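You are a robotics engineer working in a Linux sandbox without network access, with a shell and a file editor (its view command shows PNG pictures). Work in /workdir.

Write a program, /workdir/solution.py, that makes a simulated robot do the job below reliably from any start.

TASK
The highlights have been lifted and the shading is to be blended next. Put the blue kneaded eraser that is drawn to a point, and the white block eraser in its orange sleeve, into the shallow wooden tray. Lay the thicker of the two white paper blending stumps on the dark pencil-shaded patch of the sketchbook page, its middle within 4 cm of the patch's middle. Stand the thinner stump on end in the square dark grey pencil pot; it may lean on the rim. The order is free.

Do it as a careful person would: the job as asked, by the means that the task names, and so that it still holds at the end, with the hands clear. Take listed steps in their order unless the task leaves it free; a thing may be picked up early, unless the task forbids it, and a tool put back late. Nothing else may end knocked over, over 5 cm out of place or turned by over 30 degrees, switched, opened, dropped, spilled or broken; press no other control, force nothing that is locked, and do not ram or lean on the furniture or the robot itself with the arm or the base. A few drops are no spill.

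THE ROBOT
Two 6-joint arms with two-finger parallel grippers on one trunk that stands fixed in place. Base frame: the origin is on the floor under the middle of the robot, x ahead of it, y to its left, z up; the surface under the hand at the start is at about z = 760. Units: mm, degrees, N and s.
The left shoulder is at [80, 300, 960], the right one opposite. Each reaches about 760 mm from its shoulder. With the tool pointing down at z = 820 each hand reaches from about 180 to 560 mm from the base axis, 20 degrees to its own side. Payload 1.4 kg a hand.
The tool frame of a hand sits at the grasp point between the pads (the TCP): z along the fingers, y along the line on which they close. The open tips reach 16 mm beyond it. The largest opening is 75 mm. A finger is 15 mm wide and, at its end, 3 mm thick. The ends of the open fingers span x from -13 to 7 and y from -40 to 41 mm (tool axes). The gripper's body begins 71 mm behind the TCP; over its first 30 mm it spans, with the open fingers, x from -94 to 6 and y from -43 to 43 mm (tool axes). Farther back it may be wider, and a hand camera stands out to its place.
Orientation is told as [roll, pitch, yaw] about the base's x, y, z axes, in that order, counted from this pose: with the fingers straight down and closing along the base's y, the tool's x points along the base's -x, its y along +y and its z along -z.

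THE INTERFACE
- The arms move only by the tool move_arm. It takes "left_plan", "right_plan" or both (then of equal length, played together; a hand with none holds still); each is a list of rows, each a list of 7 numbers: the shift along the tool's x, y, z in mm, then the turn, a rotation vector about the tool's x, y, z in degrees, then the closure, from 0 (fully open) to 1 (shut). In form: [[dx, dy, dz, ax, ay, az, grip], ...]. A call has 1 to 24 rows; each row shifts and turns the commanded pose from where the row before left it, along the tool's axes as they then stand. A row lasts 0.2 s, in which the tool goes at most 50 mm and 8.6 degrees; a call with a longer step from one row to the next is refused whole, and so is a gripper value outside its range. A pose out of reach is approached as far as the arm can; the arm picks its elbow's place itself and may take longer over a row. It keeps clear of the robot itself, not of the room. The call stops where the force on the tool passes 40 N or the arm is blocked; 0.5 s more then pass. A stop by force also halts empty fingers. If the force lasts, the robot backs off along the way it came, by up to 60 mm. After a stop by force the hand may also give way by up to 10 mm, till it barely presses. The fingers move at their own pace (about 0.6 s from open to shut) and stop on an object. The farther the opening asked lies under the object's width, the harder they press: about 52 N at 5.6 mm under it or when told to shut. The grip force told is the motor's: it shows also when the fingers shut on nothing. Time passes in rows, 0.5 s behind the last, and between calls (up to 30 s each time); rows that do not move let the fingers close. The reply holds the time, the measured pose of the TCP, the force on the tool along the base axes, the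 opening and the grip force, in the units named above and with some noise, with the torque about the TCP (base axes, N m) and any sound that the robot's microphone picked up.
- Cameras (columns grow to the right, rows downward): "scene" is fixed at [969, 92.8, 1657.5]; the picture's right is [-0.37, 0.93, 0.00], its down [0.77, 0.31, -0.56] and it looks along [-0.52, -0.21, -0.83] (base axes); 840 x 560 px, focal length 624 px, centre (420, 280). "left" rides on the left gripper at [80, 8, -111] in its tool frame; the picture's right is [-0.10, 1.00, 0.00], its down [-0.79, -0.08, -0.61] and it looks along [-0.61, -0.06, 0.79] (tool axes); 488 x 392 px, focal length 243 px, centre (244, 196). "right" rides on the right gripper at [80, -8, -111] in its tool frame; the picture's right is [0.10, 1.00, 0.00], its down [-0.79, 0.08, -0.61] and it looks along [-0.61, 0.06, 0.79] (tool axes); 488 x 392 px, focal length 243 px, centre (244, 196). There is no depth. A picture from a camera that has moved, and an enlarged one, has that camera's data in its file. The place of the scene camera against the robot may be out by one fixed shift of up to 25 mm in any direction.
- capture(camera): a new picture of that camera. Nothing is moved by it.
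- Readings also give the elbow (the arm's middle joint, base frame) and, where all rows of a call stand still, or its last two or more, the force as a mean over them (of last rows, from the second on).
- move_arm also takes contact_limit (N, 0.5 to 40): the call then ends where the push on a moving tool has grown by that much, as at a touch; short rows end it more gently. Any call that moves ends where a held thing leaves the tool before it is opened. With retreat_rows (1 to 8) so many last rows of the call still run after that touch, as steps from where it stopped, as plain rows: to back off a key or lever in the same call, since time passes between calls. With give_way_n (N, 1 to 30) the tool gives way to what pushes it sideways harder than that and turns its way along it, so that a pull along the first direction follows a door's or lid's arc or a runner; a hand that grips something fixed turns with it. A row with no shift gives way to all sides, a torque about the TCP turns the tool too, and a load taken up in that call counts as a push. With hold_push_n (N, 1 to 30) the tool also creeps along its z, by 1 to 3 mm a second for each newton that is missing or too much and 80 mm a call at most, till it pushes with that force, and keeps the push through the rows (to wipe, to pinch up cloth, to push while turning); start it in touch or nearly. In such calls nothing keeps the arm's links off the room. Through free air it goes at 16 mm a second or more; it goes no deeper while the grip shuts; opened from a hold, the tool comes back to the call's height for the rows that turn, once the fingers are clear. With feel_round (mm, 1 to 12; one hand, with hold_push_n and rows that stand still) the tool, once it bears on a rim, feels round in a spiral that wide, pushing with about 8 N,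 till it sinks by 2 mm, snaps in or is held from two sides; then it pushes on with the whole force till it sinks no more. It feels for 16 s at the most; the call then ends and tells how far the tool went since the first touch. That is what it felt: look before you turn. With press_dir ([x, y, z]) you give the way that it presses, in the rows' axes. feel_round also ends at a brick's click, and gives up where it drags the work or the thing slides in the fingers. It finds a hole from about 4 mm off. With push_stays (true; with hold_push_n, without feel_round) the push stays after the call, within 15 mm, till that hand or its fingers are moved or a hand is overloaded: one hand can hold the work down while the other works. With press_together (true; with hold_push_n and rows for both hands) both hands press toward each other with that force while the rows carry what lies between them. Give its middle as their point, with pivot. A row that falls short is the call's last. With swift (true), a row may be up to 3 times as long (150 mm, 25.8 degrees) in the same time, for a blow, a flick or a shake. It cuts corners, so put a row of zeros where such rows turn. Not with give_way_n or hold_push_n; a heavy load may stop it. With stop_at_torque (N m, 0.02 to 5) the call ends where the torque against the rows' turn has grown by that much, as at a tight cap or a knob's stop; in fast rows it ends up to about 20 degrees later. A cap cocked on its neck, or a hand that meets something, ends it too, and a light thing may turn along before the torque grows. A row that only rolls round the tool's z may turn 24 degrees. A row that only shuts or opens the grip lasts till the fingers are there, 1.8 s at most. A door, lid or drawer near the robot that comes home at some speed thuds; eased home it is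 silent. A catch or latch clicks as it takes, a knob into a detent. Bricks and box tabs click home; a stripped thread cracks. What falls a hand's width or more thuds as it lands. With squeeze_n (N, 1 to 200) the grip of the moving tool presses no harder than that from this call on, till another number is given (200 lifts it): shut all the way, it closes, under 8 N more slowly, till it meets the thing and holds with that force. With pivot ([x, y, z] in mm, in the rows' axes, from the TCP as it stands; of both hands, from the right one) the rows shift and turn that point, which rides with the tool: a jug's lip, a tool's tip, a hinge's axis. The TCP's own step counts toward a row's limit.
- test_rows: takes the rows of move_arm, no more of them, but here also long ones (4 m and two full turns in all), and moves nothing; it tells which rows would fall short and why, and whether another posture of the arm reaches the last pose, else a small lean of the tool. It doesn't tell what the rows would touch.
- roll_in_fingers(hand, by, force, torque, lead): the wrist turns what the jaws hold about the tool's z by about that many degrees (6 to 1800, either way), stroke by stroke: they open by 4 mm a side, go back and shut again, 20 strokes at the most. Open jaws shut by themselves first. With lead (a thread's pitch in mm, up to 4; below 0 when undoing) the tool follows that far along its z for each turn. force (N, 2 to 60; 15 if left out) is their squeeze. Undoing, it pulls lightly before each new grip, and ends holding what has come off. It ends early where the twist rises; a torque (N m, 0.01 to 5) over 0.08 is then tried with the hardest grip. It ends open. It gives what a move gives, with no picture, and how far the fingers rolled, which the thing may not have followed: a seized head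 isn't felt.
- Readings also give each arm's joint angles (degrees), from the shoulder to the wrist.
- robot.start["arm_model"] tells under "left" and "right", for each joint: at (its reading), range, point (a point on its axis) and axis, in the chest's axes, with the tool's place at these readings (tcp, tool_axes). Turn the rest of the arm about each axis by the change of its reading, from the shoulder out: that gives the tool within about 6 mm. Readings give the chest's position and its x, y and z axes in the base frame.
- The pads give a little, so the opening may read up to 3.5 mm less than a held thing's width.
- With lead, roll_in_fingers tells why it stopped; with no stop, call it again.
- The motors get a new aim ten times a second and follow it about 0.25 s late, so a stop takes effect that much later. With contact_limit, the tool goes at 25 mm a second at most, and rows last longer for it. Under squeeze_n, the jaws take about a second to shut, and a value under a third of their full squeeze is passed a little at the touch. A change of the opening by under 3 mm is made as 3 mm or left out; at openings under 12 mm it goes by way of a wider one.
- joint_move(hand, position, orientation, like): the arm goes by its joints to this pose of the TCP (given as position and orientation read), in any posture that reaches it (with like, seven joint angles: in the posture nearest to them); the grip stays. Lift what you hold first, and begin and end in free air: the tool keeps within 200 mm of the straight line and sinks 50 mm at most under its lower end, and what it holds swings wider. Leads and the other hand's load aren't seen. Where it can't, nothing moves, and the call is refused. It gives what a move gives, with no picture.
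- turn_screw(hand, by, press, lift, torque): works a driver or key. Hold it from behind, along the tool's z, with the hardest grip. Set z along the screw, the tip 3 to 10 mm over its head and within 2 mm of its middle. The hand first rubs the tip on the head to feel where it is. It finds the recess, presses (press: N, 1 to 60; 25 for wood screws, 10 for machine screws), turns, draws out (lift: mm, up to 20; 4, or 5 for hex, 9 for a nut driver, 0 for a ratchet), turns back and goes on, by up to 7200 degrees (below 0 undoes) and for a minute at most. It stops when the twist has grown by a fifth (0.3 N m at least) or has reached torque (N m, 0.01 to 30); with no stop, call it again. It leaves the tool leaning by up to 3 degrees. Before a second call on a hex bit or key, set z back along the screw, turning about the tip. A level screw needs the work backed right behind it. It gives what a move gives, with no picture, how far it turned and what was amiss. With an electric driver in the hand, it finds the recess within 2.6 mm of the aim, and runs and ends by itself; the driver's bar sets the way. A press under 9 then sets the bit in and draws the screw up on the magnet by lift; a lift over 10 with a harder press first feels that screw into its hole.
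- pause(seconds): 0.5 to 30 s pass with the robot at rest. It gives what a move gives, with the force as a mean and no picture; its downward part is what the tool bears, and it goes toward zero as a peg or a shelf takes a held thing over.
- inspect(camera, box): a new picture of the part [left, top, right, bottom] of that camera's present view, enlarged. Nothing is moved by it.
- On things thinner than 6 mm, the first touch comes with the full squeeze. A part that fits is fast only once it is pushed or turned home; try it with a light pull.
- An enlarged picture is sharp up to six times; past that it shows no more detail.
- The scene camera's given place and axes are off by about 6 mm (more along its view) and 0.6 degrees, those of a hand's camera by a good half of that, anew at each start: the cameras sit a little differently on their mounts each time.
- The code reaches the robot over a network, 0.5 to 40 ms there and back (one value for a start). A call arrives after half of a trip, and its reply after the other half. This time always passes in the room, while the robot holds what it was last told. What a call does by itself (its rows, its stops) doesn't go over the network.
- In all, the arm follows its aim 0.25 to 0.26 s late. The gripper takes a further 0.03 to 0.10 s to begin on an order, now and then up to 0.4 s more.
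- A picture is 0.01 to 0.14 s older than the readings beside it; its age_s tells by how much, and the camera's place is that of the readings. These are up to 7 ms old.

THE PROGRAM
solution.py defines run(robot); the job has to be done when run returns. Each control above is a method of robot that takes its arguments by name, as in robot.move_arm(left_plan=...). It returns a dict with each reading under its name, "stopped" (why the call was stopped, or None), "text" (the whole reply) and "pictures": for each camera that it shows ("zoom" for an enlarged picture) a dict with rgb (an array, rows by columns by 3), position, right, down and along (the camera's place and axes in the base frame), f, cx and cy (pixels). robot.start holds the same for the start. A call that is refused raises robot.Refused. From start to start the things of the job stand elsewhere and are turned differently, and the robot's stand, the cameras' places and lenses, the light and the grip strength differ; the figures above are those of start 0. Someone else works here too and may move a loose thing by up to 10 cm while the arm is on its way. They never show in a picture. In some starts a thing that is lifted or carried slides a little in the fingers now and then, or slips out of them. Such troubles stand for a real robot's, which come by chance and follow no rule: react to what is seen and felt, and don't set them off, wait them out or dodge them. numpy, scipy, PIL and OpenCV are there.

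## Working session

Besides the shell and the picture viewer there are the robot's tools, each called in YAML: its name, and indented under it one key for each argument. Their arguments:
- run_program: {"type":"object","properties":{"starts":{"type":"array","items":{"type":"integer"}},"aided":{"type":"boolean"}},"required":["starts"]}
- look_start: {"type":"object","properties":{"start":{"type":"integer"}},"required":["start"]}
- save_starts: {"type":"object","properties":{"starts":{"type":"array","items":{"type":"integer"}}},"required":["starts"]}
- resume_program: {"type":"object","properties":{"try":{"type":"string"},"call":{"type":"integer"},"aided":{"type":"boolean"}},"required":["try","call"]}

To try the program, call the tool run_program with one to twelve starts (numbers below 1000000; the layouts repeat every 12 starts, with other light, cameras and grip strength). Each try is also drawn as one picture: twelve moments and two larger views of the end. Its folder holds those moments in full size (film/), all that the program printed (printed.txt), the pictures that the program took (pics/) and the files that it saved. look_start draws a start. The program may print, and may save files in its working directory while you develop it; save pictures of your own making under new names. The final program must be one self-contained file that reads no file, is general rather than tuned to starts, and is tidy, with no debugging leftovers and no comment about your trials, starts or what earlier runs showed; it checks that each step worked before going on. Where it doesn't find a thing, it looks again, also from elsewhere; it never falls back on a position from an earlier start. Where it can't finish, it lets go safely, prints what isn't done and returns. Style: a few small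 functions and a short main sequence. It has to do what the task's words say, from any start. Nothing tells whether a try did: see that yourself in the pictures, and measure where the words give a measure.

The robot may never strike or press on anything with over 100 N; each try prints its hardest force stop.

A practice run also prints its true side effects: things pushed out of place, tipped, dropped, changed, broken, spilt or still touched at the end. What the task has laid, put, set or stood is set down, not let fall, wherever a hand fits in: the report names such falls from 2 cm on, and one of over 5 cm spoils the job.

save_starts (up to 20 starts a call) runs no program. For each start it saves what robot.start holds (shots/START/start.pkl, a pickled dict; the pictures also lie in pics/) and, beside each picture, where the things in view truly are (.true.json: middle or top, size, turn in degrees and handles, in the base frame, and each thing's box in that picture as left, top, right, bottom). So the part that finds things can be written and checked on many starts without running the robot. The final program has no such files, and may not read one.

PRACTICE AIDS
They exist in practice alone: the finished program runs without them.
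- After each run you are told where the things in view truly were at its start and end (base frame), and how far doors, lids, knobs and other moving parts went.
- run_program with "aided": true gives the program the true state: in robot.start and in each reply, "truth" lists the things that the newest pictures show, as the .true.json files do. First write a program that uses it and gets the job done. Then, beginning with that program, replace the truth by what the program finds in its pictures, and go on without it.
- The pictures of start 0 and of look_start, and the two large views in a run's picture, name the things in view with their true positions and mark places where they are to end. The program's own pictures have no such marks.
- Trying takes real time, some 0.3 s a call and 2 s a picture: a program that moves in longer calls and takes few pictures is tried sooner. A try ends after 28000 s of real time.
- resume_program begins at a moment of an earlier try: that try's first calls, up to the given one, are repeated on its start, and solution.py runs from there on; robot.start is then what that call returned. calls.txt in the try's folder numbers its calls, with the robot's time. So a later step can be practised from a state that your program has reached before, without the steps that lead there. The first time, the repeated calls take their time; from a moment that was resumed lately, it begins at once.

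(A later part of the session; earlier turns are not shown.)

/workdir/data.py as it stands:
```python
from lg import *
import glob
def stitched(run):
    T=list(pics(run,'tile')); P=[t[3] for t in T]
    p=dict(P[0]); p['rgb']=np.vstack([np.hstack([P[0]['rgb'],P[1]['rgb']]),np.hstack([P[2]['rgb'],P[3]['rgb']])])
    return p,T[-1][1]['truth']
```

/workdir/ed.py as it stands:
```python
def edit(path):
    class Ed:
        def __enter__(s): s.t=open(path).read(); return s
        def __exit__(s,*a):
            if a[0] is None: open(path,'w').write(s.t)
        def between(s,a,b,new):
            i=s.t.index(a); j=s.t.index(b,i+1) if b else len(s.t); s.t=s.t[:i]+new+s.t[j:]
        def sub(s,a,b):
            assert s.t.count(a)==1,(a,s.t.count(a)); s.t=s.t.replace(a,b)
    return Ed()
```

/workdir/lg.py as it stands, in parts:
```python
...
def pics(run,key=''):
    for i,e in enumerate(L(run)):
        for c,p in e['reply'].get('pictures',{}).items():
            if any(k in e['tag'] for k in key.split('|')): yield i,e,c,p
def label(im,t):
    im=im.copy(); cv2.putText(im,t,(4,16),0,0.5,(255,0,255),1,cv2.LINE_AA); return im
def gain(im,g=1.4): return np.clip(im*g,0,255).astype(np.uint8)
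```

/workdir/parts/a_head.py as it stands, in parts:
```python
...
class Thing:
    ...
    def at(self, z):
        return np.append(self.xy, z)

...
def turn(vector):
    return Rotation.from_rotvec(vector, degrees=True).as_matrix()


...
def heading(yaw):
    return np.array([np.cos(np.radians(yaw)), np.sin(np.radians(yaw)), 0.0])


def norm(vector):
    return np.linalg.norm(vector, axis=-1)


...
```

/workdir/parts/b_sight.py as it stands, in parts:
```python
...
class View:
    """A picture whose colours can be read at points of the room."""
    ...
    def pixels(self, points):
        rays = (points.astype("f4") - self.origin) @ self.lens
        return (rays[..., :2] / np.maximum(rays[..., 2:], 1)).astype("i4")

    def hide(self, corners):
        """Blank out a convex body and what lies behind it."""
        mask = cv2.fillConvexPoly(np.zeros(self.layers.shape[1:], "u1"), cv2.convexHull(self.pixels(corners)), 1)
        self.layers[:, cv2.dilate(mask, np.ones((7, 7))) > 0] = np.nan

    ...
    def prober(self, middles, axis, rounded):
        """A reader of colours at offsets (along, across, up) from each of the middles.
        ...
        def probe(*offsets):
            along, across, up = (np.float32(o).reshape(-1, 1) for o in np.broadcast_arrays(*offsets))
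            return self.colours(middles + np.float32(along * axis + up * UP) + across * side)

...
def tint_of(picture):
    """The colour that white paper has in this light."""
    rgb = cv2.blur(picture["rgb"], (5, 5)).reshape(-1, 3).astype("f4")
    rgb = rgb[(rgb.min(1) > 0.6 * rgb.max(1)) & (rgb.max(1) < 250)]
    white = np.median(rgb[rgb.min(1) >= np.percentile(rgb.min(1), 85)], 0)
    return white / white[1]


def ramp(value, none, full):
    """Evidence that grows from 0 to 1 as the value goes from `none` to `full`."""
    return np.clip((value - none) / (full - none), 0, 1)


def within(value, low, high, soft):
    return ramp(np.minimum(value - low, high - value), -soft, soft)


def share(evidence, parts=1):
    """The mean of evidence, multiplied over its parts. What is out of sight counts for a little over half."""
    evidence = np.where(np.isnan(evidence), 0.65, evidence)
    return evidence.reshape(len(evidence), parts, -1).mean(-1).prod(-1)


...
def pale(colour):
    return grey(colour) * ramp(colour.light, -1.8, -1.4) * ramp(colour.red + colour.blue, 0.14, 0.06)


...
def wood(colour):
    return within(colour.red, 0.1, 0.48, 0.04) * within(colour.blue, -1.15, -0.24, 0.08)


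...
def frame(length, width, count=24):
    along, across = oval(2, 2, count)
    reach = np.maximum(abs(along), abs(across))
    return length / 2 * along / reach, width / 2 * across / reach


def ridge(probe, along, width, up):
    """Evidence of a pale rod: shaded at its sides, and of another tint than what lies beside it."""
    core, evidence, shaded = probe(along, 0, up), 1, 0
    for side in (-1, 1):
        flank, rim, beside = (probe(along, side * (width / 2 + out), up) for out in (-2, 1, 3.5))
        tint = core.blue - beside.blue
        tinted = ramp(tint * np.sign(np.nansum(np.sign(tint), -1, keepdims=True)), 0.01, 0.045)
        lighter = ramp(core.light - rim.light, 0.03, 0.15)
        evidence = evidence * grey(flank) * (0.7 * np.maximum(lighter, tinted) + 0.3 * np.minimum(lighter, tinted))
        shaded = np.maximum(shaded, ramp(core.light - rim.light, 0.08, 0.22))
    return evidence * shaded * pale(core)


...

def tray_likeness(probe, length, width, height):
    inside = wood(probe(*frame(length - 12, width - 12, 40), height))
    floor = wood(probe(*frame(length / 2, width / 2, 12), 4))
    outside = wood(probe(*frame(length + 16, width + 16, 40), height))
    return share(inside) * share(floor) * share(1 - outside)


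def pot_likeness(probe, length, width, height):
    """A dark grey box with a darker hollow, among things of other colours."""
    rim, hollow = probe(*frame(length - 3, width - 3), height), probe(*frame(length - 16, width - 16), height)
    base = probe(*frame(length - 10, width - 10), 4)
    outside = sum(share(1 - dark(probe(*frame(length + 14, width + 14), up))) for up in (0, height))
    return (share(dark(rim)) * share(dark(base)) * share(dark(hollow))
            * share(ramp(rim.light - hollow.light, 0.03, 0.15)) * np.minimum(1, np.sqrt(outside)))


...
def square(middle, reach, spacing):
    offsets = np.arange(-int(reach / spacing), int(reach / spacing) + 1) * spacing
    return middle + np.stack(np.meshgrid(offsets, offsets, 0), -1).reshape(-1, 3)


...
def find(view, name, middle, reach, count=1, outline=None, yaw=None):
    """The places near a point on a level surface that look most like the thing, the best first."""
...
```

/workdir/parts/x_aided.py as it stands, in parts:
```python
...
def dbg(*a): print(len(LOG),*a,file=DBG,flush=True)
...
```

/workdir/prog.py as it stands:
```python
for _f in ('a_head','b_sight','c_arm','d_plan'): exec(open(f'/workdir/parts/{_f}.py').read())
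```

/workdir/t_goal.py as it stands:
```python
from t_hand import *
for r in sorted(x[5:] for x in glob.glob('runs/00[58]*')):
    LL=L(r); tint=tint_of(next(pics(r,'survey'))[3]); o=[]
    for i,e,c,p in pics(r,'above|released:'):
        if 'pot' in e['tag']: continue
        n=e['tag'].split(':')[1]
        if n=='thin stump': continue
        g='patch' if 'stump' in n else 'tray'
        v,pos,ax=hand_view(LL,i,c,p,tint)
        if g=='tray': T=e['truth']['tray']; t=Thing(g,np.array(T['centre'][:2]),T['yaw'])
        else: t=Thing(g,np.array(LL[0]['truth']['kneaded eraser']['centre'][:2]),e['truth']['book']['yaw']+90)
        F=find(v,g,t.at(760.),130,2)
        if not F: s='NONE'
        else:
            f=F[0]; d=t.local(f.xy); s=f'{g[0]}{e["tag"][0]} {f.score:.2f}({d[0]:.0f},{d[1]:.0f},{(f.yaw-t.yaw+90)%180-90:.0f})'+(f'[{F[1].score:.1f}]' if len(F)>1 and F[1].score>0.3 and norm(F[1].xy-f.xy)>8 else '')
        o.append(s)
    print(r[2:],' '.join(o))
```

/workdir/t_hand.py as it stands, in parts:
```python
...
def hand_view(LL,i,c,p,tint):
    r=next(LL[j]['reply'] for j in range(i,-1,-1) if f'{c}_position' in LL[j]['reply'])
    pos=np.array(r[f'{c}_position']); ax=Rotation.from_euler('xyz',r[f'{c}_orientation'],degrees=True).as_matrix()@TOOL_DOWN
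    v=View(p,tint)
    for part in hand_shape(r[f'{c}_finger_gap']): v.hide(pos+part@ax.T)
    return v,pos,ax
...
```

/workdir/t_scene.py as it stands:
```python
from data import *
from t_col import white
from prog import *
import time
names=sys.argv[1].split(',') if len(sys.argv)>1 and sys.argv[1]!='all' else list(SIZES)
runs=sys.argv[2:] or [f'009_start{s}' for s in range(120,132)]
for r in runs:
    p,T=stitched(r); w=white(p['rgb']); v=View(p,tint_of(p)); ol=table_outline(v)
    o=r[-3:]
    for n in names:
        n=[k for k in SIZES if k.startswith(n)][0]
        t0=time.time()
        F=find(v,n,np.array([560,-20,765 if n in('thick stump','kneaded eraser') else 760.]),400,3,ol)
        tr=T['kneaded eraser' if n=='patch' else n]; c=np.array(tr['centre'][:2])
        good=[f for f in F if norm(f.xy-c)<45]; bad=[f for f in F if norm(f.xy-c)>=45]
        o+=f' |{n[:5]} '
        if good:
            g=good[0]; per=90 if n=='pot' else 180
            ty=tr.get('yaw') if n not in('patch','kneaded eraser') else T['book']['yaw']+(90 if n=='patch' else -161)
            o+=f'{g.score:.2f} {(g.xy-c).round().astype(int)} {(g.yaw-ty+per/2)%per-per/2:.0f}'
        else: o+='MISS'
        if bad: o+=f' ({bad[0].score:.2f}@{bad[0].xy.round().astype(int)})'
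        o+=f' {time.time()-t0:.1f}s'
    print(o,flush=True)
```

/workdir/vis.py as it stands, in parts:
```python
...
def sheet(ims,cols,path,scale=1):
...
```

View /workdir/v/ab.png

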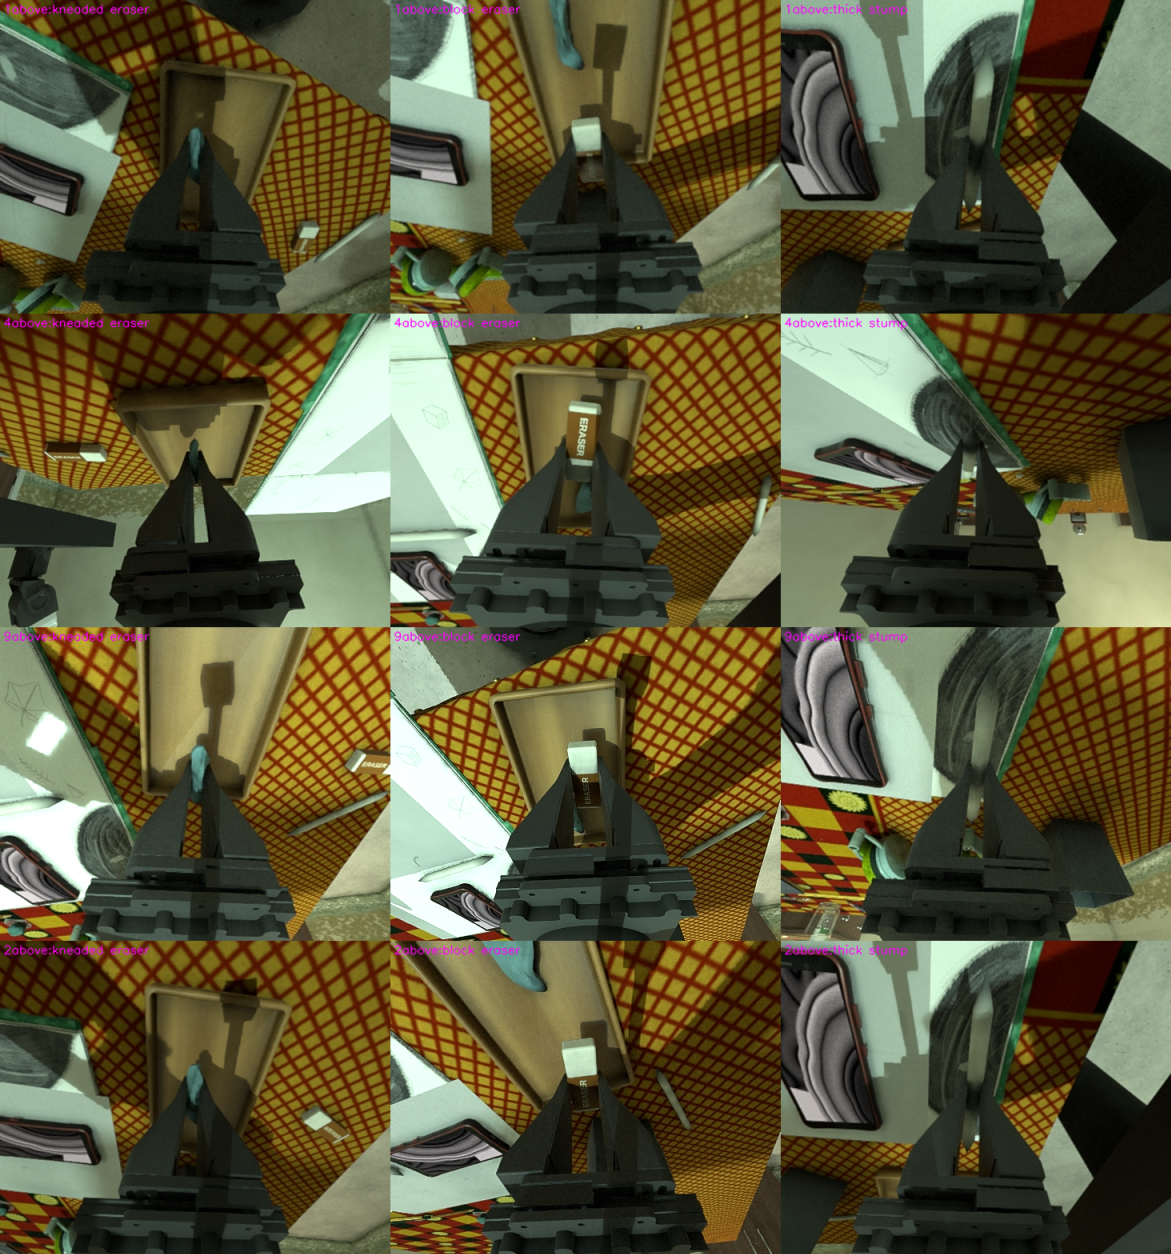

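```bash
cd /workdir && python - <<'E'
from ed import edit
with edit('parts/b_sight.py') as e:
    e.between('def tray_likeness','def pot_likeness','''def tray_likeness(probe, length, width, height):
    """Wood that ends on all four sides."""
    inside, outside = (wood(probe(*frame(length + out, width + out, 40), height)) for out in (-13, 15))
    floor = wood(probe(*frame(length / 2, width / 2, 12), 4))
    return np.sqrt(share(inside * (1 - outside), 4) * share(floor))


''')
E
python t_goal.py | cut -c1-120; python t_scene.py tray
```

```text
5_start0 ta 0.58(11,19,-2)[0.3] tr 0.61(7,19,-1)[0.3] ta 0.61(-5,3,2)[0.4] tr 0.61(-7,9,5)[0.4] pa 0.59(-5,4,-7) pr 0.72
5_start3 ta 0.61(7,-1,-1)[0.3] tr 0.54(6,0,-1)[0.3] ta 0.62(-10,9,1)[0.4] tr 0.70(-9,12,1)[0.4] pa 0.40(-6,7,-0) pr 0.53
5_start4 ta 0.61(-3,-5,1)[0.4] tr 0.63(-1,-3,4)[0.3]
8_start1 ta 0.59(-3,-27,-1)[0.4] tr 0.55(-6,-24,-4)[0.4] ta 0.59(-21,-7,-1)[0.4] tr 0.67(3,-8,2)[0.3] pa 0.63(-6,7,-7) p
8_start2 ta 0.53(41,-15,1)[0.4] tr 0.56(3,-17,0)[0.4] ta 0.41(-25,26,-2)[0.3] tr 0.41(-9,21,4)[0.3] pa 0.57(-6,8,-7) pr 
8_start4 ta 0.75(-13,1,-0)[0.4] tr 0.79(-15,-1,-1) ta 0.60(-4,-1,1)[0.4] tr 0.57(1,-4,2)[0.4] pa 0.38(2,22,-16) pr 0.29(
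8_start5 ta 0.65(0,-18,-1)[0.4] tr 0.55(0,-17,-2)[0.4] ta 0.53(-18,10,-3)[0.3] tr 0.60(-16,17,-0)[0.3] pa 0.63(-14,11,-5
8_start7 ta 0.65(4,-4,1)[0.4] tr 0.62(-2,-2,3)[0.3] ta 0.51(-10,-5,3)[0.3] tr 0.62(-3,-4,4)[0.3] pa 0.49(8,2,-1) pr 0.55
8_start9 ta 0.61(12,13,-3)[0.3] tr 0.67(4,6,-3) ta 0.58(-0,-20,-1)[0.4] tr 0.55(1,-18,0)[0.4] pa 0.53(-4,-0,-7) pr 0.64(
120 |tray 0.83 [  3 -22] -0 (0.11@[815 265]) 0.2s
121 |tray 0.98 [-30  -6] -1 (0.16@[ 795 -435]) 0.2s
122 |tray 0.99 [ -4 -19] 0 (0.22@[ 762 -435]) 0.2s
123 |tray 1.00 [ -3 -19] -1 (0.13@[591 300]) 0.2s
124 |tray 0.84 [-14  10] 0 (0.11@[668 348]) 0.2s
125 |tray 0.92 [ -8 -18] 1 (0.13@[895 -25]) 0.2s
126 |tray 0.89 [-14  -2] -1 (0.10@[ 905 -102]) 0.2s
127 |tray 0.91 [-10  -8] 1 (0.10@[ 790 -311]) 0.2s
128 |tray 1.00 [ 10 -26] -1 (0.15@[ 755 -205]) 0.1s
129 |tray 0.89 [-34  -3] 1 (0.16@[ 742 -429]) 0.1s
130 |tray 0.80 [-18 -14] 2 (0.13@[815 315]) 0.1s
131 |tray 0.88 [ 6 10] -0 (0.13@[815 115]) 0.1s
```

```bash
cd /workdir && cat > t_goal2.py <<'E'
from t_hand import *
ims=[]
for r in ['008_start2','008_start1','008_start5']:
    LL=L(r); tint=tint_of(next(pics(r,'survey'))[3]); o=[]
    for i,e,c,p in pics(r,'above'):
        n=e['tag'].split(':')[1]
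        if 'stump' in n: continue
        v,pos,ax=hand_view(LL,i,c,p,tint)
        T=e['truth']['tray']; t=Thing('tray',np.array(T['centre'][:2]),T['yaw'])
        f=find(v,'tray',t.at(760.),130,1)[0]
        im=gain(p['rgb'],1.2).copy()
        W=wood(Colour(*v.layers)); m=np.nan_to_num(W,nan=0.4)
        im2=np.dstack([m*255]*3).astype('u1').copy()
        for out in (-13,15):
            a,b=frame(190+out,110+out,40); P=f.at(778)+a[:,None]*f.axis+b[:,None]*heading(f.yaw+90)
            for u in v.pixels(P):
                for I in (im,im2): cv2.circle(I,tuple(map(int,u)),2,(255,0,255) if out<0 else (0,255,255),-1)
        ims+=[im,im2]
sheet(ims,4,'v/ab.png',0.8)
E
python t_goal2.py
```

```text
(no output)
```

View /workdir/v/ab.png

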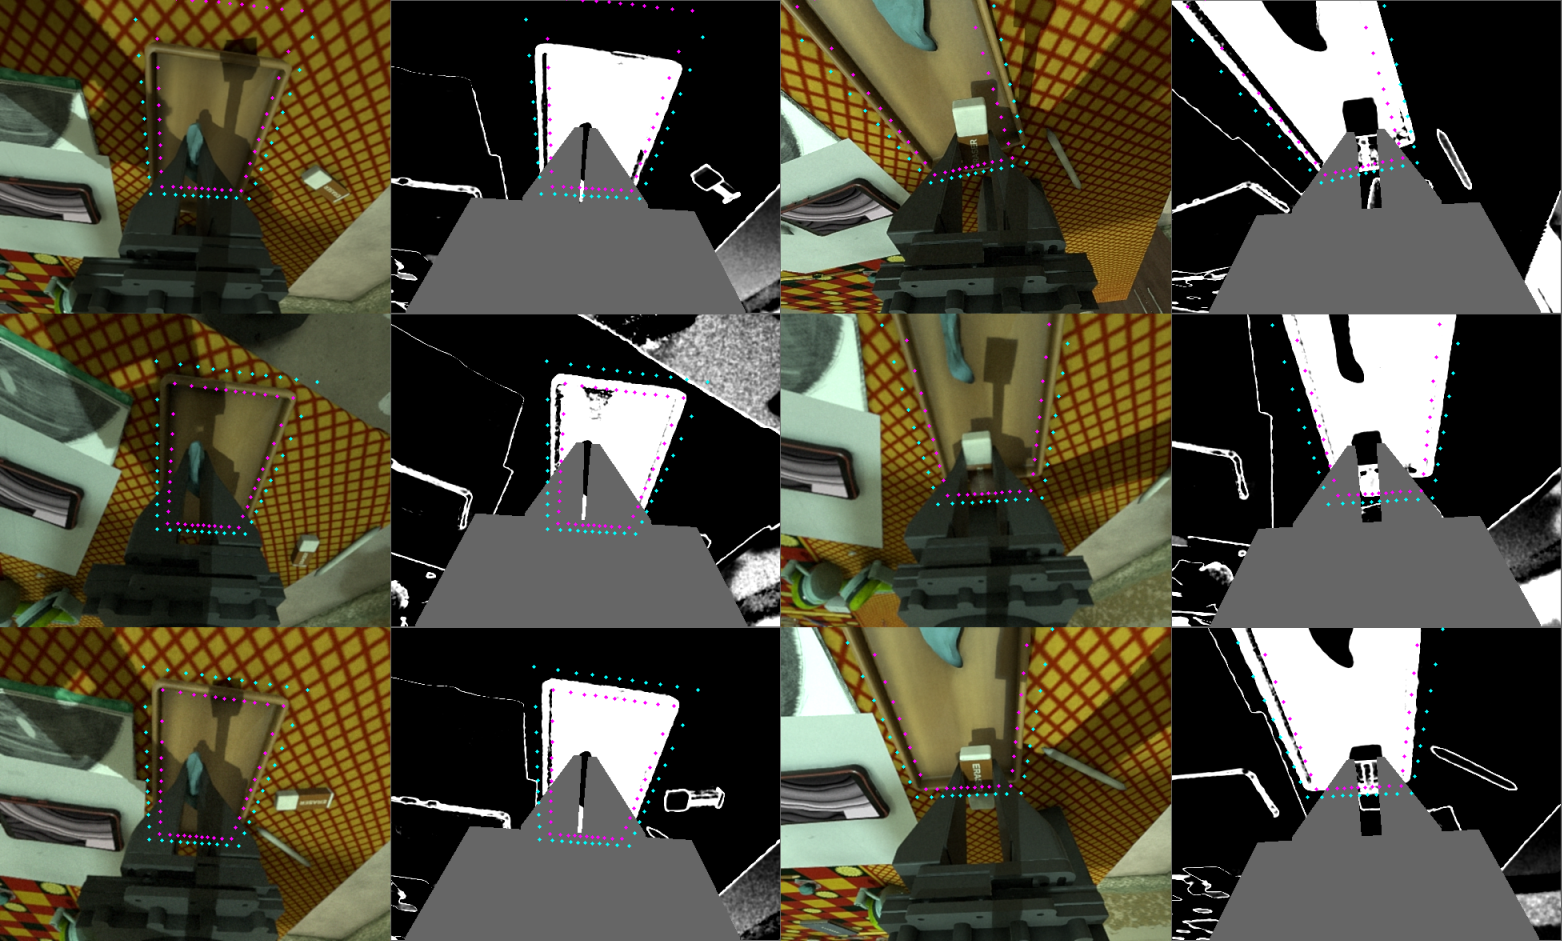

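```bash
cd /workdir && python - <<'E'
from ed import edit
with edit('parts/b_sight.py') as e:
    e.between('def tray_likeness','def pot_likeness','''def tray_likeness(probe, length, width, height):
    """Wood that ends on all four sides."""
    floor, wall, rim, outside = (wood(probe(*frame(length + out, width + out, 40), height)) for out in (-70, -20, -6, 15))
    return np.sqrt(share(np.nan_to_num(np.fmax(wall, rim), nan=0.9) * np.nan_to_num(1 - outside, nan=0.8), 4) * share(floor))


''')
E
python t_goal.py | cut -c1-110; python t_scene.py tray
cat > t_foot.py <<'E'
from t_hand import *
def foot_likeness(probe):
    shaft = ridge(probe, np.linspace(12, 75, 12), 8, 0)
    beyond = ridge(probe, [-1,-5,-9,-13], 8, 0)
    return share(shaft, 2) * (0.2+0.8*share(1-beyond))
def find_foot(view, foot, axis):
    sight=(foot-view.origin)/norm(foot-view.origin)
    feet=square(foot,60,2)
    scores=np.array([foot_likeness(view.prober(feet,turn(sight*a)@axis,True)) for a in range(-24,25,4)]).max(0)
    b=scores.argmax()
    top=(scores>0.9*scores.max())&(norm(feet-feet[b])<15)
    rest=scores[norm(feet-feet[b])>25].max()
    return feet[top].mean(0),scores.max(),rest
import re
ims=[]
for r in sorted(x[5:] for x in glob.glob('runs/008*')):
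    tint=tint_of(next(pics(r,'survey'))[3])
    H=[l for l in open(f'runs/{r}/dbg.txt') if ' held ' in l]
    for (i,e,c,p),l in zip(pics(r,'zpot'),H):
        m,a=[np.array(x.split(),float) for x in re.findall(r'\[([^\]]*)\]',l)[:2]]
        a=a/norm(a)*np.sign(a[2]); foot=m-65*a
        v=View(p,tint); T=e['truth']['pot']
        P=find(v,'pot',np.append(T['centre'][:2],760.),130,2)
        sh=np.append(P[0].xy-T['centre'][:2],0)
        f,s,rest=find_foot(v,foot+sh,a)
        print(r[-1],e['tag'],f'pot {P[0].score:.2f} {sh[:2].round()} [{P[1].score:.2f}] foot {s:.2f} [{rest:.2f}]',(f-foot-sh).round())
        im=gain(p['rgb'],1.4).copy()
        cv2.circle(im,tuple(map(int,v.pixels(foot+sh))),6,(255,0,255),2); cv2.circle(im,tuple(map(int,v.pixels(f))),6,(0,255,255),2)
        x,y=frame(78,78,4); Q=P[0].at(858)+x[:,None]*P[0].axis+y[:,None]*heading(P[0].yaw+90)
        cv2.polylines(im,[v.pixels(Q)],True,(255,255,255),1)
        ims.append(label(cv2.resize(im,None,fx=0.5,fy=0.5,interpolation=cv2.INTER_AREA)[:,70:350],r[-1]+e['tag']))
sheet(ims,6,'v/z.png')
E
python t_foot.py
```

```text
5_start0 ta 0.61(-0,17,-3)[0.4] tr 0.65(5,19,-2)[0.4] ta 0.69(-7,4,1)[0.5] tr 0.70(-1,4,4)[0.5] pa 0.59(-5,4,-
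5_start3 ta 0.74(10,-5,1)[0.4] tr 0.73(15,-3,0)[0.5] ta 0.69(-10,7,-1)[0.5] tr 0.74(-8,9,1)[0.5] pa 0.40(-6,7,
5_start4 ta 0.71(-2,-2,4)[0.5] tr 0.74(-4,-1,6)[0.5]
8_start1 ta 0.65(-3,-29,2)[0.4] tr 0.65(-2,-27,0)[0.5] ta 0.66(-21,-8,-3)[0.5] tr 0.70(3,-7,4)[0.3] pa 0.63(-6
8_start2 ta 0.72(10,-11,-3)[0.5] tr 0.74(10,-15,-0)[0.5] ta 0.59(-9,21,-0)[0.4] tr 0.67(-8,24,0)[0.4] pa 0.57(
8_start4 ta 0.76(-13,2,0)[0.4] tr 0.84(-16,-2,-1) ta 0.66(0,-1,1)[0.5] tr 0.67(2,-4,1)[0.4] pa 0.38(2,22,-16) 
8_start5 ta 0.73(8,-16,-3)[0.5] tr 0.75(7,-19,-2)[0.5] ta 0.62(-18,13,-4)[0.4] tr 0.66(-16,15,-2)[0.3] pa 0.63
8_start7 ta 0.71(1,-8,1)[0.5] tr 0.73(-5,-9,-2)[0.5] ta 0.67(19,-3,1)[0.4] tr 0.70(-2,-0,3)[0.3] pa 0.49(8,2,-
8_start9 ta 0.66(13,11,-1)[0.3] tr 0.69(5,11,-5)[0.3] ta 0.70(-5,-22,-1)[0.5] tr 0.65(4,-19,3)[0.4] pa 0.53(-4
120 |tray 0.90 [  4 -15] -1 (0.21@[692 -38]) 0.4s
121 |tray 0.99 [-30  -6] -1 (0.14@[ 760 -366]) 0.3s
122 |tray 0.96 [ -2 -14] -1 (0.27@[ 764 -435]) 0.3s
123 |tray 1.00 [  0 -14] -2 (0.14@[ 880 -390]) 0.4s
124 |tray 0.88 [-13  17] 0 (0.18@[788 134]) 0.3s
125 |tray 0.95 [ -2 -20] 3 (0.15@[ 909 -431]) 0.4s
126 |tray 0.97 [-12  -6] 1 (0.14@[ 925 -115]) 0.4s
127 |tray 1.00 [-8 -7] -1 (0.16@[ 805 -162]) 0.3s
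128 |tray 1.00 [ 12 -26] -0 (0.21@[ 755 -235]) 0.2s
129 |tray 0.97 [-33   2] -0 (0.27@[ 745 -428]) 0.2s
130 |tray 0.94 [-16 -12] -1 (0.18@[815 324]) 0.3s
131 |tray 0.98 [ 8 10] -1 (0.17@[824 118]) 0.3s
1 zpot120 pot 0.94 [-19.  -8.] [0.22] foot 0.76 [0.59] [-21. -11.   0.]
1 zpot100 pot 0.97 [-20.  -8.] [0.21] foot 0.58 [0.54] [-35. -22.   0.]
1 zpot30 pot 0.95 [-18.  -9.] [0.40] foot 0.99 [0.70] [-25. -11.   0.]
2 zpot120 pot 0.86 [ -9. -10.] [0.19] foot 0.63 [0.41] [11. 15.  0.]
2 zpot100 pot 0.87 [-10. -11.] [0.20] foot 0.69 [0.46] [13. 15.  0.]
2 zpot30 pot 0.85 [ -9. -12.] [0.25] foot 1.00 [0.58] [-6. 10.  0.]
4 zpot120 pot 0.76 [ 0. 23.] [0.18] foot 0.89 [0.46] [-2. -2. -0.]
4 zpot100 pot 0.73 [ 0. 23.] [0.18] foot 0.67 [0.38] [-7. -7.  0.]
4 zpot30 pot 0.52 [ 2. 20.] [0.38] foot 0.61 [0.30] [-23. -19.   0.]
5 zpot120 pot 0.84 [  6. -18.] [0.15] foot 1.00 [0.83] [18.  5. -0.]
5 zpot100 pot 0.80 [  7. -19.] [0.17] foot 1.00 [0.98] [14.  2. -0.]
5 zpot30 pot 0.61 [  7. -19.] [0.17] foot 1.00 [0.88] [ 24. -40.   0.]
7 zpot120 pot 0.77 [-10.  -4.] [0.44] foot 0.87 [0.84] [3. 5. 0.]
7 zpot100 pot 0.65 [-12.  -4.] [0.48] foot 0.97 [0.94] [34. 48.  0.]
7 zpot30 pot 0.73 [-10.  -4.] [0.46] foot 0.91 [0.73] [17. 34.  0.]
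9 zpot120 pot 0.59 [9. 0.] [0.35] foot 0.80 [0.63] [9. 6. 0.]
9 zpot100 pot 0.57 [9. 0.] [0.38] foot 0.99 [0.63] [7. 7. 0.]
9 zpot30 pot 0.41 [ 3. -3.] [0.28] foot 0.63 [0.62] [20. 21.  0.]
```

View /workdir/v/z.png

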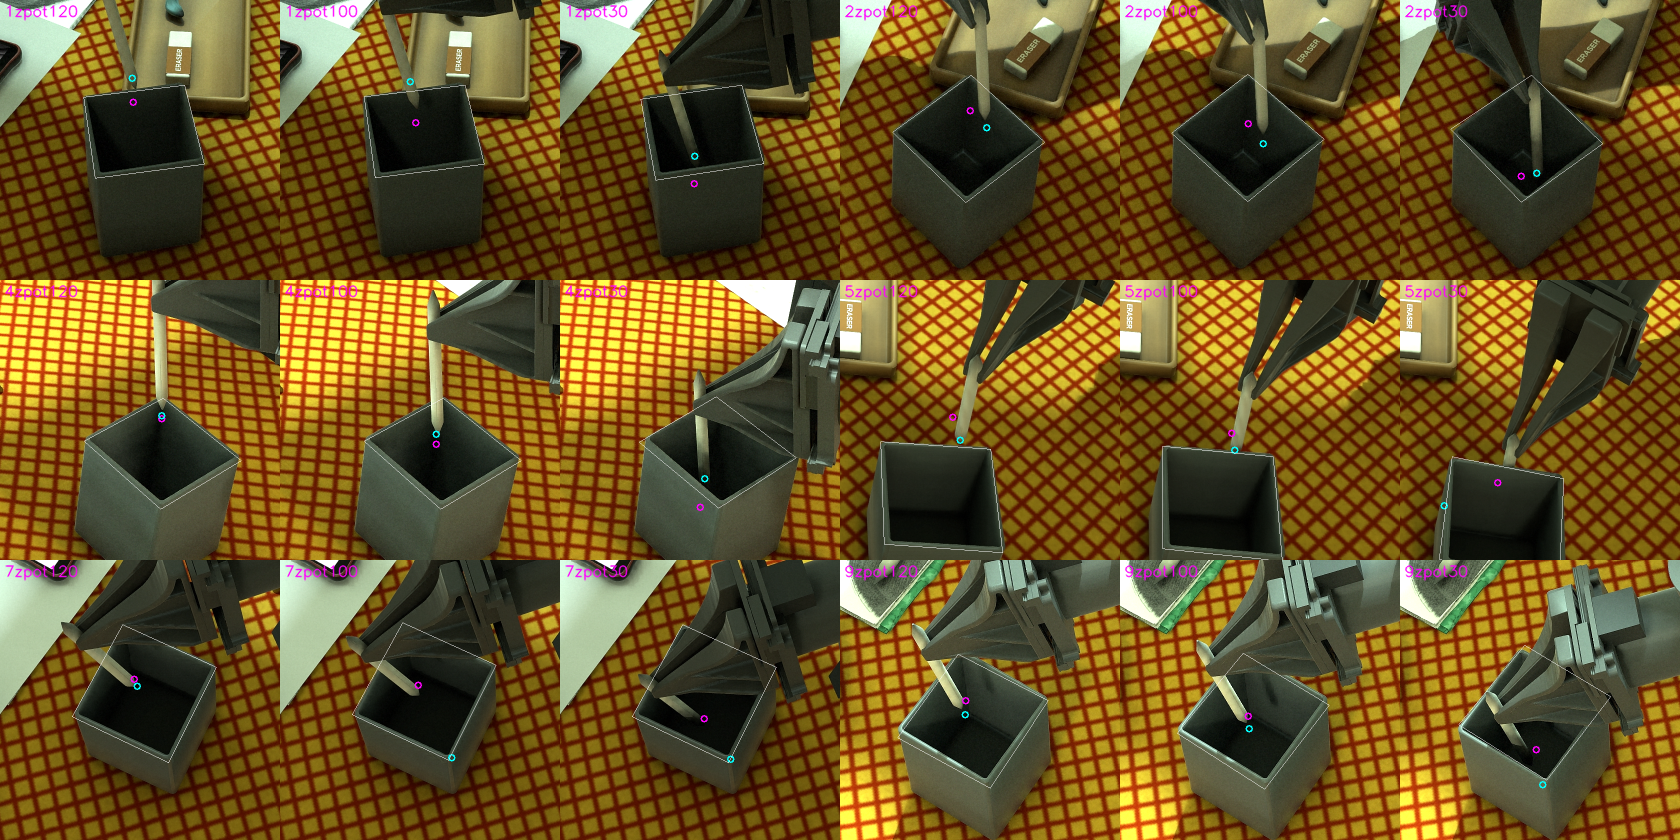

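```bash
cd /workdir && python - <<'E'
from ed import edit
with edit('parts/b_sight.py') as e:
    e.sub('''def ridge(probe, along, width, up):
    """Evidence of a pale rod: shaded at its sides, and of another tint than what lies beside it."""''','''def ridge(probe, along, width, up, colour=pale):
    """Evidence of a rod: shaded at its sides, and of another tint than what lies beside it."""''')
    e.sub("return evidence * shaded * pale(core)","return evidence * shaded * colour(core)")
with edit('t_foot.py') as e:
    e.between('def foot_likeness','import re','''def foot_likeness(probe):
    shaft = ridge(probe, [6,10,14,18, 24,32,40,48, 55,62,69,76], 8, 0, grey)
    beyond = ridge(probe, [-3,-7,-11,-15], 8, 0, grey)
    return share(shaft, 3) * (0.2+0.8*share(1-beyond))
def find_foot(view, foot, axis):
    sight=(foot-view.origin)/norm(foot-view.origin)
    feet=square(foot,60,2)
    scores=np.array([foot_likeness(view.prober(feet,turn(sight*a)@axis,True)) for a in range(-24,25,4)]).max(0)
    b=scores.argmax()
    top=(scores>0.9*scores.max())&(norm(feet-feet[b])<15)
    rest=scores[norm(feet-feet[b])>25].max()
    return feet[top].mean(0),scores.max(),rest
''')
    e.sub("        f,s,rest=","""        x,y=frame(75,75,4); Q=P[0].at(858)+x[:,None]*P[0].axis+y[:,None]*heading(P[0].yaw+90)
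        for k in range(4): v.hide(Q[[k-1,k]])
        f,s,rest=""")
    e.sub("v=View(p,tint)","k=1248*1.0/p['f']; p=dict(p,f=p['f']*k,cx=p['cx']*k,cy=p['cy']*k,rgb=cv2.resize(p['rgb'],None,fx=k,fy=k,interpolation=cv2.INTER_AREA)); v=View(p,tint)")
    e.sub("cv2.resize(im,None,fx=0.5,fy=0.5,interpolation=cv2.INTER_AREA)[:,70:350]","cv2.resize(im,(420,280))[:,70:350]")
    e.sub("6,(255,0,255),2)","3,(255,0,255),1)"); e.sub("6,(0,255,255),2)","3,(0,255,255),1)")
E
python t_foot.py
```

```text
1 zpot120 pot 1.00 [-19.  -8.] [0.20] foot 0.68 [0.48] [-31. -18.   0.]
1 zpot100 pot 0.97 [-20.  -8.] [0.24] foot 0.48 [0.37] [-36. -22.   0.]
1 zpot30 pot 0.94 [-18.  -9.] [0.38] foot 0.86 [0.38] [-13.  -3.  -0.]
2 zpot120 pot 0.88 [ -9. -11.] [0.21] foot 0.38 [0.27] [ 7. 25.  0.]
2 zpot100 pot 0.91 [ -9. -10.] [0.19] foot 0.46 [0.37] [ 9. 13.  0.]
2 zpot30 pot 0.90 [ -8. -10.] [0.27] foot 0.72 [0.60] [-7. 10.  0.]
4 zpot120 pot 0.74 [-1. 22.] [0.16] foot 0.64 [0.42] [-4. -4.  0.]
4 zpot100 pot 0.70 [ 0. 23.] [0.17] foot 0.53 [0.31] [-10. -12.   0.]
4 zpot30 pot 0.50 [-0. 22.] [0.39] foot 0.59 [0.53] [-5. -5.  0.]
5 zpot120 pot 0.82 [  7. -18.] [0.16] foot 0.97 [0.51] [13.  5.  0.]
5 zpot100 pot 0.81 [  7. -18.] [0.18] foot 0.90 [0.62] [7. 3. 0.]
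5 zpot30 pot 0.61 [  6. -18.] [0.17] foot 0.71 [0.68] [-47.  10.   0.]
7 zpot120 pot 0.74 [-11.  -4.] [0.39] foot 0.70 [0.29] [5. 5. 0.]
7 zpot100 pot 0.64 [-11.  -4.] [0.41] foot 0.88 [0.34] [5. 5. 0.]
7 zpot30 pot 0.62 [-10.  -4.] [0.39] foot 0.76 [0.42] [2. 0. 0.]
9 zpot120 pot 0.52 [ 8. -3.] [0.33] foot 0.54 [0.28] [10.  5.  0.]
9 zpot100 pot 0.51 [9. 0.] [0.36] foot 0.72 [0.29] [7. 6. 0.]
9 zpot30 pot 0.43 [ 4. -3.] [0.31] foot 0.43 [0.39] [ 3. -7.  0.]
```

View /workdir/v/z.png

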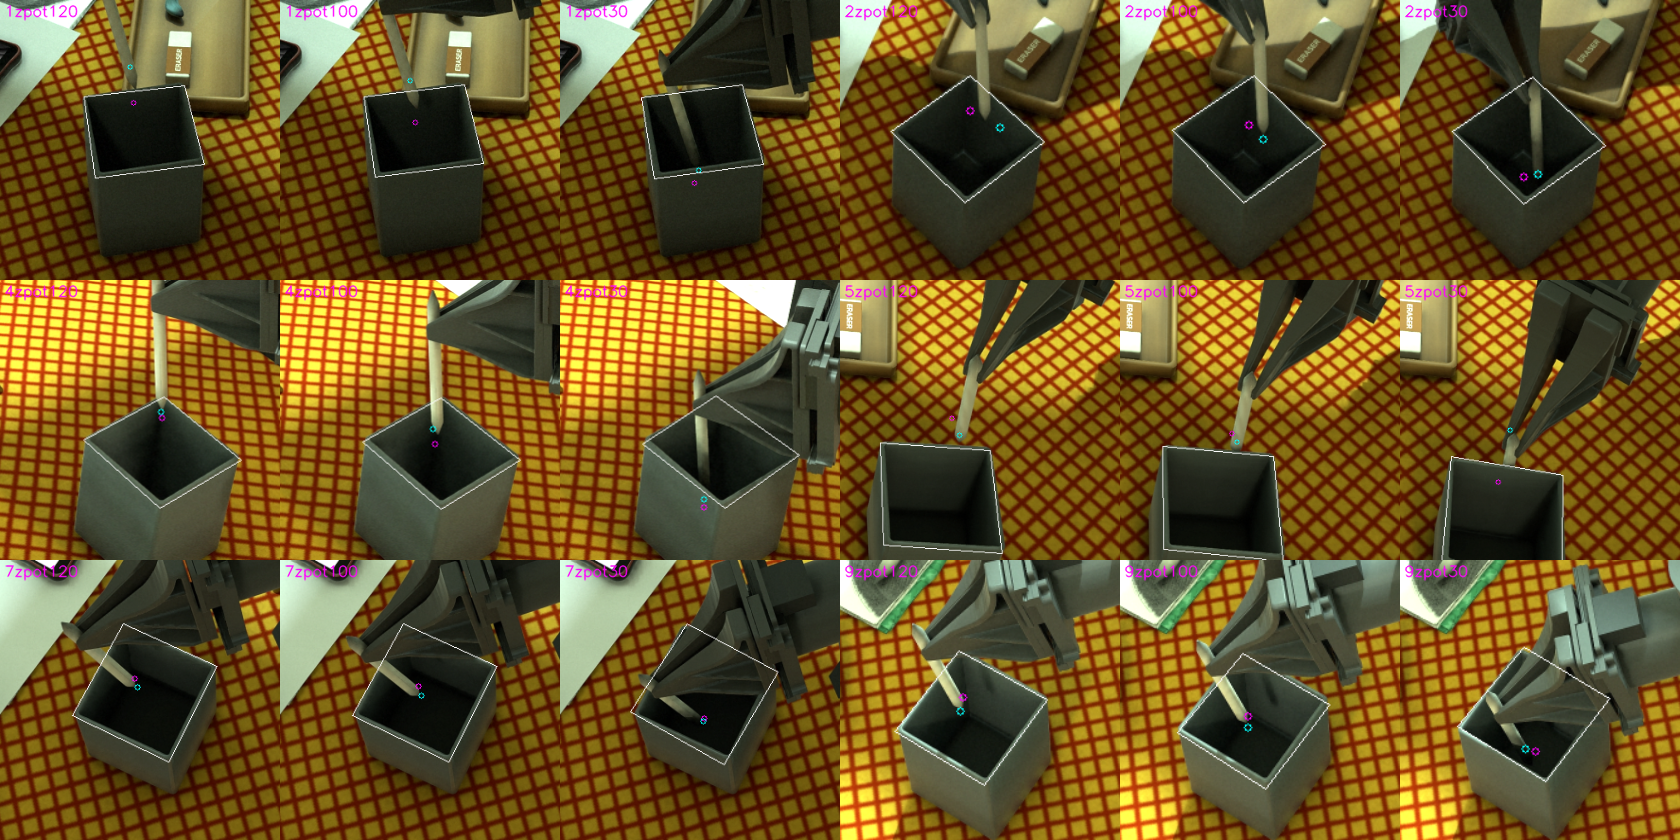

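```bash
cd /workdir && cat > t_tmp.py <<'E'
from t_hand import *
np.set_printoptions(linewidth=200,precision=2,suppress=True)
for r,tag,pts in (('008_start1','zpot100',[(415,98),(408,75),(397,35)]),('008_start2','zpot100',[(1261,120),(1259,80),(1258,50)]),('008_start9','zpot100',[(1238,705-560),(1222,682-560)])):
    tint=tint_of(next(pics(r,'survey'))[3])
    i,e,c,p=next(pics(r,tag)); v=View(p,tint); k=p['f']/900
    for x,y in pts:
        u=int((x%280+70)*2); w=y*2
        cols=(u+np.arange(-9,10,1.5)*k).astype(int)
        print(r,x,y); print(v.layers[:,w,cols])
E
python t_tmp.py
```

```text
008_start1 415 98
[[-1.71 -1.7  -1.6  -0.84 -0.82 -0.82 -0.82 -0.89 -1.16 -1.97 -2.29 -2.39 -2.16]
 [ 0.01  0.04  0.15  0.18  0.2   0.16  0.16  0.15  0.15  0.03 -0.02 -0.04 -0.04]
 [-0.16 -0.2  -0.38 -0.41 -0.43 -0.39 -0.37 -0.36 -0.38 -0.28 -0.38 -0.31 -0.15]]
008_start1 408 75
[[-1.24 -1.3  -0.99 -0.51 -0.52 -0.57 -0.58 -0.63 -0.74 -0.75 -0.5  -0.46 -0.43]
 [ 0.29  0.34  0.31  0.17  0.18  0.17  0.18  0.16  0.15  0.22  0.2   0.2   0.2 ]
 [-1.43 -1.44 -0.97 -0.37 -0.38 -0.39 -0.38 -0.37 -0.38 -0.54 -0.5  -0.48 -0.5 ]]
008_start1 397 35
[[-3.2  -0.89 -0.48 -0.55 -0.51 -0.56 -0.6  -0.64 -0.85 -2.52 -2.41 -1.52 -1.52]
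 [ 1.17  0.44  0.19  0.18  0.17  0.18  0.15  0.14  0.42  1.1   0.8   0.43  0.37]
 [-3.11 -0.96 -0.41 -0.43 -0.4  -0.39 -0.38 -0.35 -0.72 -2.33 -2.26 -1.54 -1.54]]
008_start2 1261 120
[[-2.27 -2.16 -2.23 -2.35 -2.3  -0.54 -0.53 -0.59 -0.69 -1.94 -1.75 -1.62 -1.67]
 [-0.09 -0.12 -0.1  -0.06  0.    0.15  0.15  0.14  0.14 -0.02 -0.07  0.   -0.03]
 [-0.15 -0.08 -0.15 -0.26 -0.34 -0.29 -0.34 -0.33 -0.32 -0.21 -0.1  -0.14 -0.14]]
008_start2 1259 80
[[-0.97 -1.41 -1.81 -1.6  -0.94 -0.32 -0.41 -0.42 -0.53 -1.33 -1.47 -1.45 -1.37]
 [ 0.02 -0.03  0.02 -0.    0.02  0.11  0.16  0.16  0.15  0.24  0.24  0.26  0.27]
 [-0.09 -0.12 -0.19 -0.15 -0.08 -0.28 -0.38 -0.37 -0.38 -0.63 -0.69 -0.67 -0.61]]
008_start2 1258 50
[[-1.23 -1.21 -1.2  -1.23 -1.01 -0.37 -0.36 -0.4  -0.45 -1.27 -1.33 -1.35 -1.26]
 [ 0.29  0.29  0.29  0.3   0.26  0.16  0.16  0.16  0.15  0.25  0.26  0.31  0.3 ]
 [-0.82 -0.83 -0.8  -0.81 -0.64 -0.36 -0.37 -0.39 -0.35 -0.68 -0.74 -0.77 -0.73]]
008_start9 1238 145
[[-1.52 -1.59 -1.76 -0.07 -0.08 -0.13 -0.29 -0.12 -0.68 -1.88 -1.79 -1.46 -1.49]
 [-0.06 -0.04 -0.01  0.17  0.16  0.14  0.13  0.06 -0.01 -0.06 -0.03 -0.01 -0.01]
 [-0.06 -0.1  -0.22 -0.38 -0.38 -0.36 -0.32 -0.22 -0.09 -0.07 -0.1  -0.08 -0.14]]
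008_start9 1222 122
[[-1.75 -2.18 -2.49 -0.43 -0.01 -0.01 -0.09 -0.18  0.09 -0.58 -1.38 -1.47 -1.57]
 [ 0.51  0.64  0.78  0.1   0.17  0.17  0.15  0.12  0.06 -0.   -0.02 -0.04 -0.02]
 [-1.87 -2.2  -2.38 -0.26 -0.4  -0.38 -0.36 -0.32 -0.17 -0.08 -0.1  -0.13 -0.12]]
```

```bash
cd /workdir && python - <<'E'
from ed import edit
with edit('t_foot.py') as e:
    e.between('def foot_likeness','def find_foot','''def rod(probe, along):
    core = probe(along, 0, 0)
    evidence = within(core.red, 0.03, 0.26, 0.04) * within(core.blue, -0.55, 0, 0.05)
    for side in (-1, 1):
        flank, beside = probe(along, 2 * side, 0), probe(along, 7 * side, 0)
        contrast = np.maximum((core.light - beside.light) / 3, abs(core.blue - beside.blue))
        evidence = evidence * ramp(core.light - flank.light, 0.5, 0.25) * ramp(contrast, 0.04, 0.12)
    return evidence
def foot_likeness(probe):
    return share(rod(probe,np.linspace(8,74,12)), 3) * (0.2+0.8*share(1-rod(probe,[0,-4,-8,-12])))
''')
    e.sub("        for k in range(4): v.hide(Q[[k-1,k]])\n","")
    e.sub("3,(255,0,255),1)","3,(255,0,255),2)"); e.sub("3,(0,255,255),1)","3,(0,255,255),2)")
E
python t_foot.py
```

```text
1 zpot120 pot 1.00 [-19.  -8.] [0.20] foot 0.92 [0.70] [-18.  -5.   0.]
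1 zpot100 pot 0.97 [-20.  -8.] [0.24] foot 0.96 [0.73] [-17.  -7.   0.]
1 zpot30 pot 0.94 [-18.  -9.] [0.38] foot 0.94 [0.56] [-15.  -4.   0.]
2 zpot120 pot 0.88 [ -9. -11.] [0.21] foot 0.80 [0.37] [ 7. 14.  0.]
2 zpot100 pot 0.91 [ -9. -10.] [0.19] foot 1.00 [0.57] [ 3. 11.  0.]
2 zpot30 pot 0.90 [ -8. -10.] [0.27] foot 0.91 [0.68] [-10.   8.   0.]
4 zpot120 pot 0.74 [-1. 22.] [0.16] foot 0.99 [0.43] [-7. -7.  0.]
4 zpot100 pot 0.70 [ 0. 23.] [0.17] foot 1.00 [0.32] [-10.  -9.   0.]
4 zpot30 pot 0.50 [-0. 22.] [0.39] foot 0.97 [0.49] [-14. -10.   0.]
5 zpot120 pot 0.82 [  7. -18.] [0.16] foot 1.00 [0.94] [15.  5.  0.]
5 zpot100 pot 0.81 [  7. -18.] [0.18] foot 1.00 [0.97] [13.  2.  0.]
5 zpot30 pot 0.61 [  6. -18.] [0.17] foot 0.96 [0.71] [-35.  22.   0.]
7 zpot120 pot 0.74 [-11.  -4.] [0.39] foot 1.00 [0.94] [4. 1. 0.]
7 zpot100 pot 0.64 [-11.  -4.] [0.41] foot 1.00 [0.88] [5. 1. 0.]
7 zpot30 pot 0.62 [-10.  -4.] [0.39] foot 0.90 [0.65] [33. 39.  0.]
9 zpot120 pot 0.52 [ 8. -3.] [0.33] foot 0.92 [0.38] [7. 4. 0.]
9 zpot100 pot 0.51 [9. 0.] [0.36] foot 0.88 [0.65] [6. 2. 0.]
9 zpot30 pot 0.43 [ 4. -3.] [0.31] foot 0.62 [0.45] [44. 43.  0.]
```

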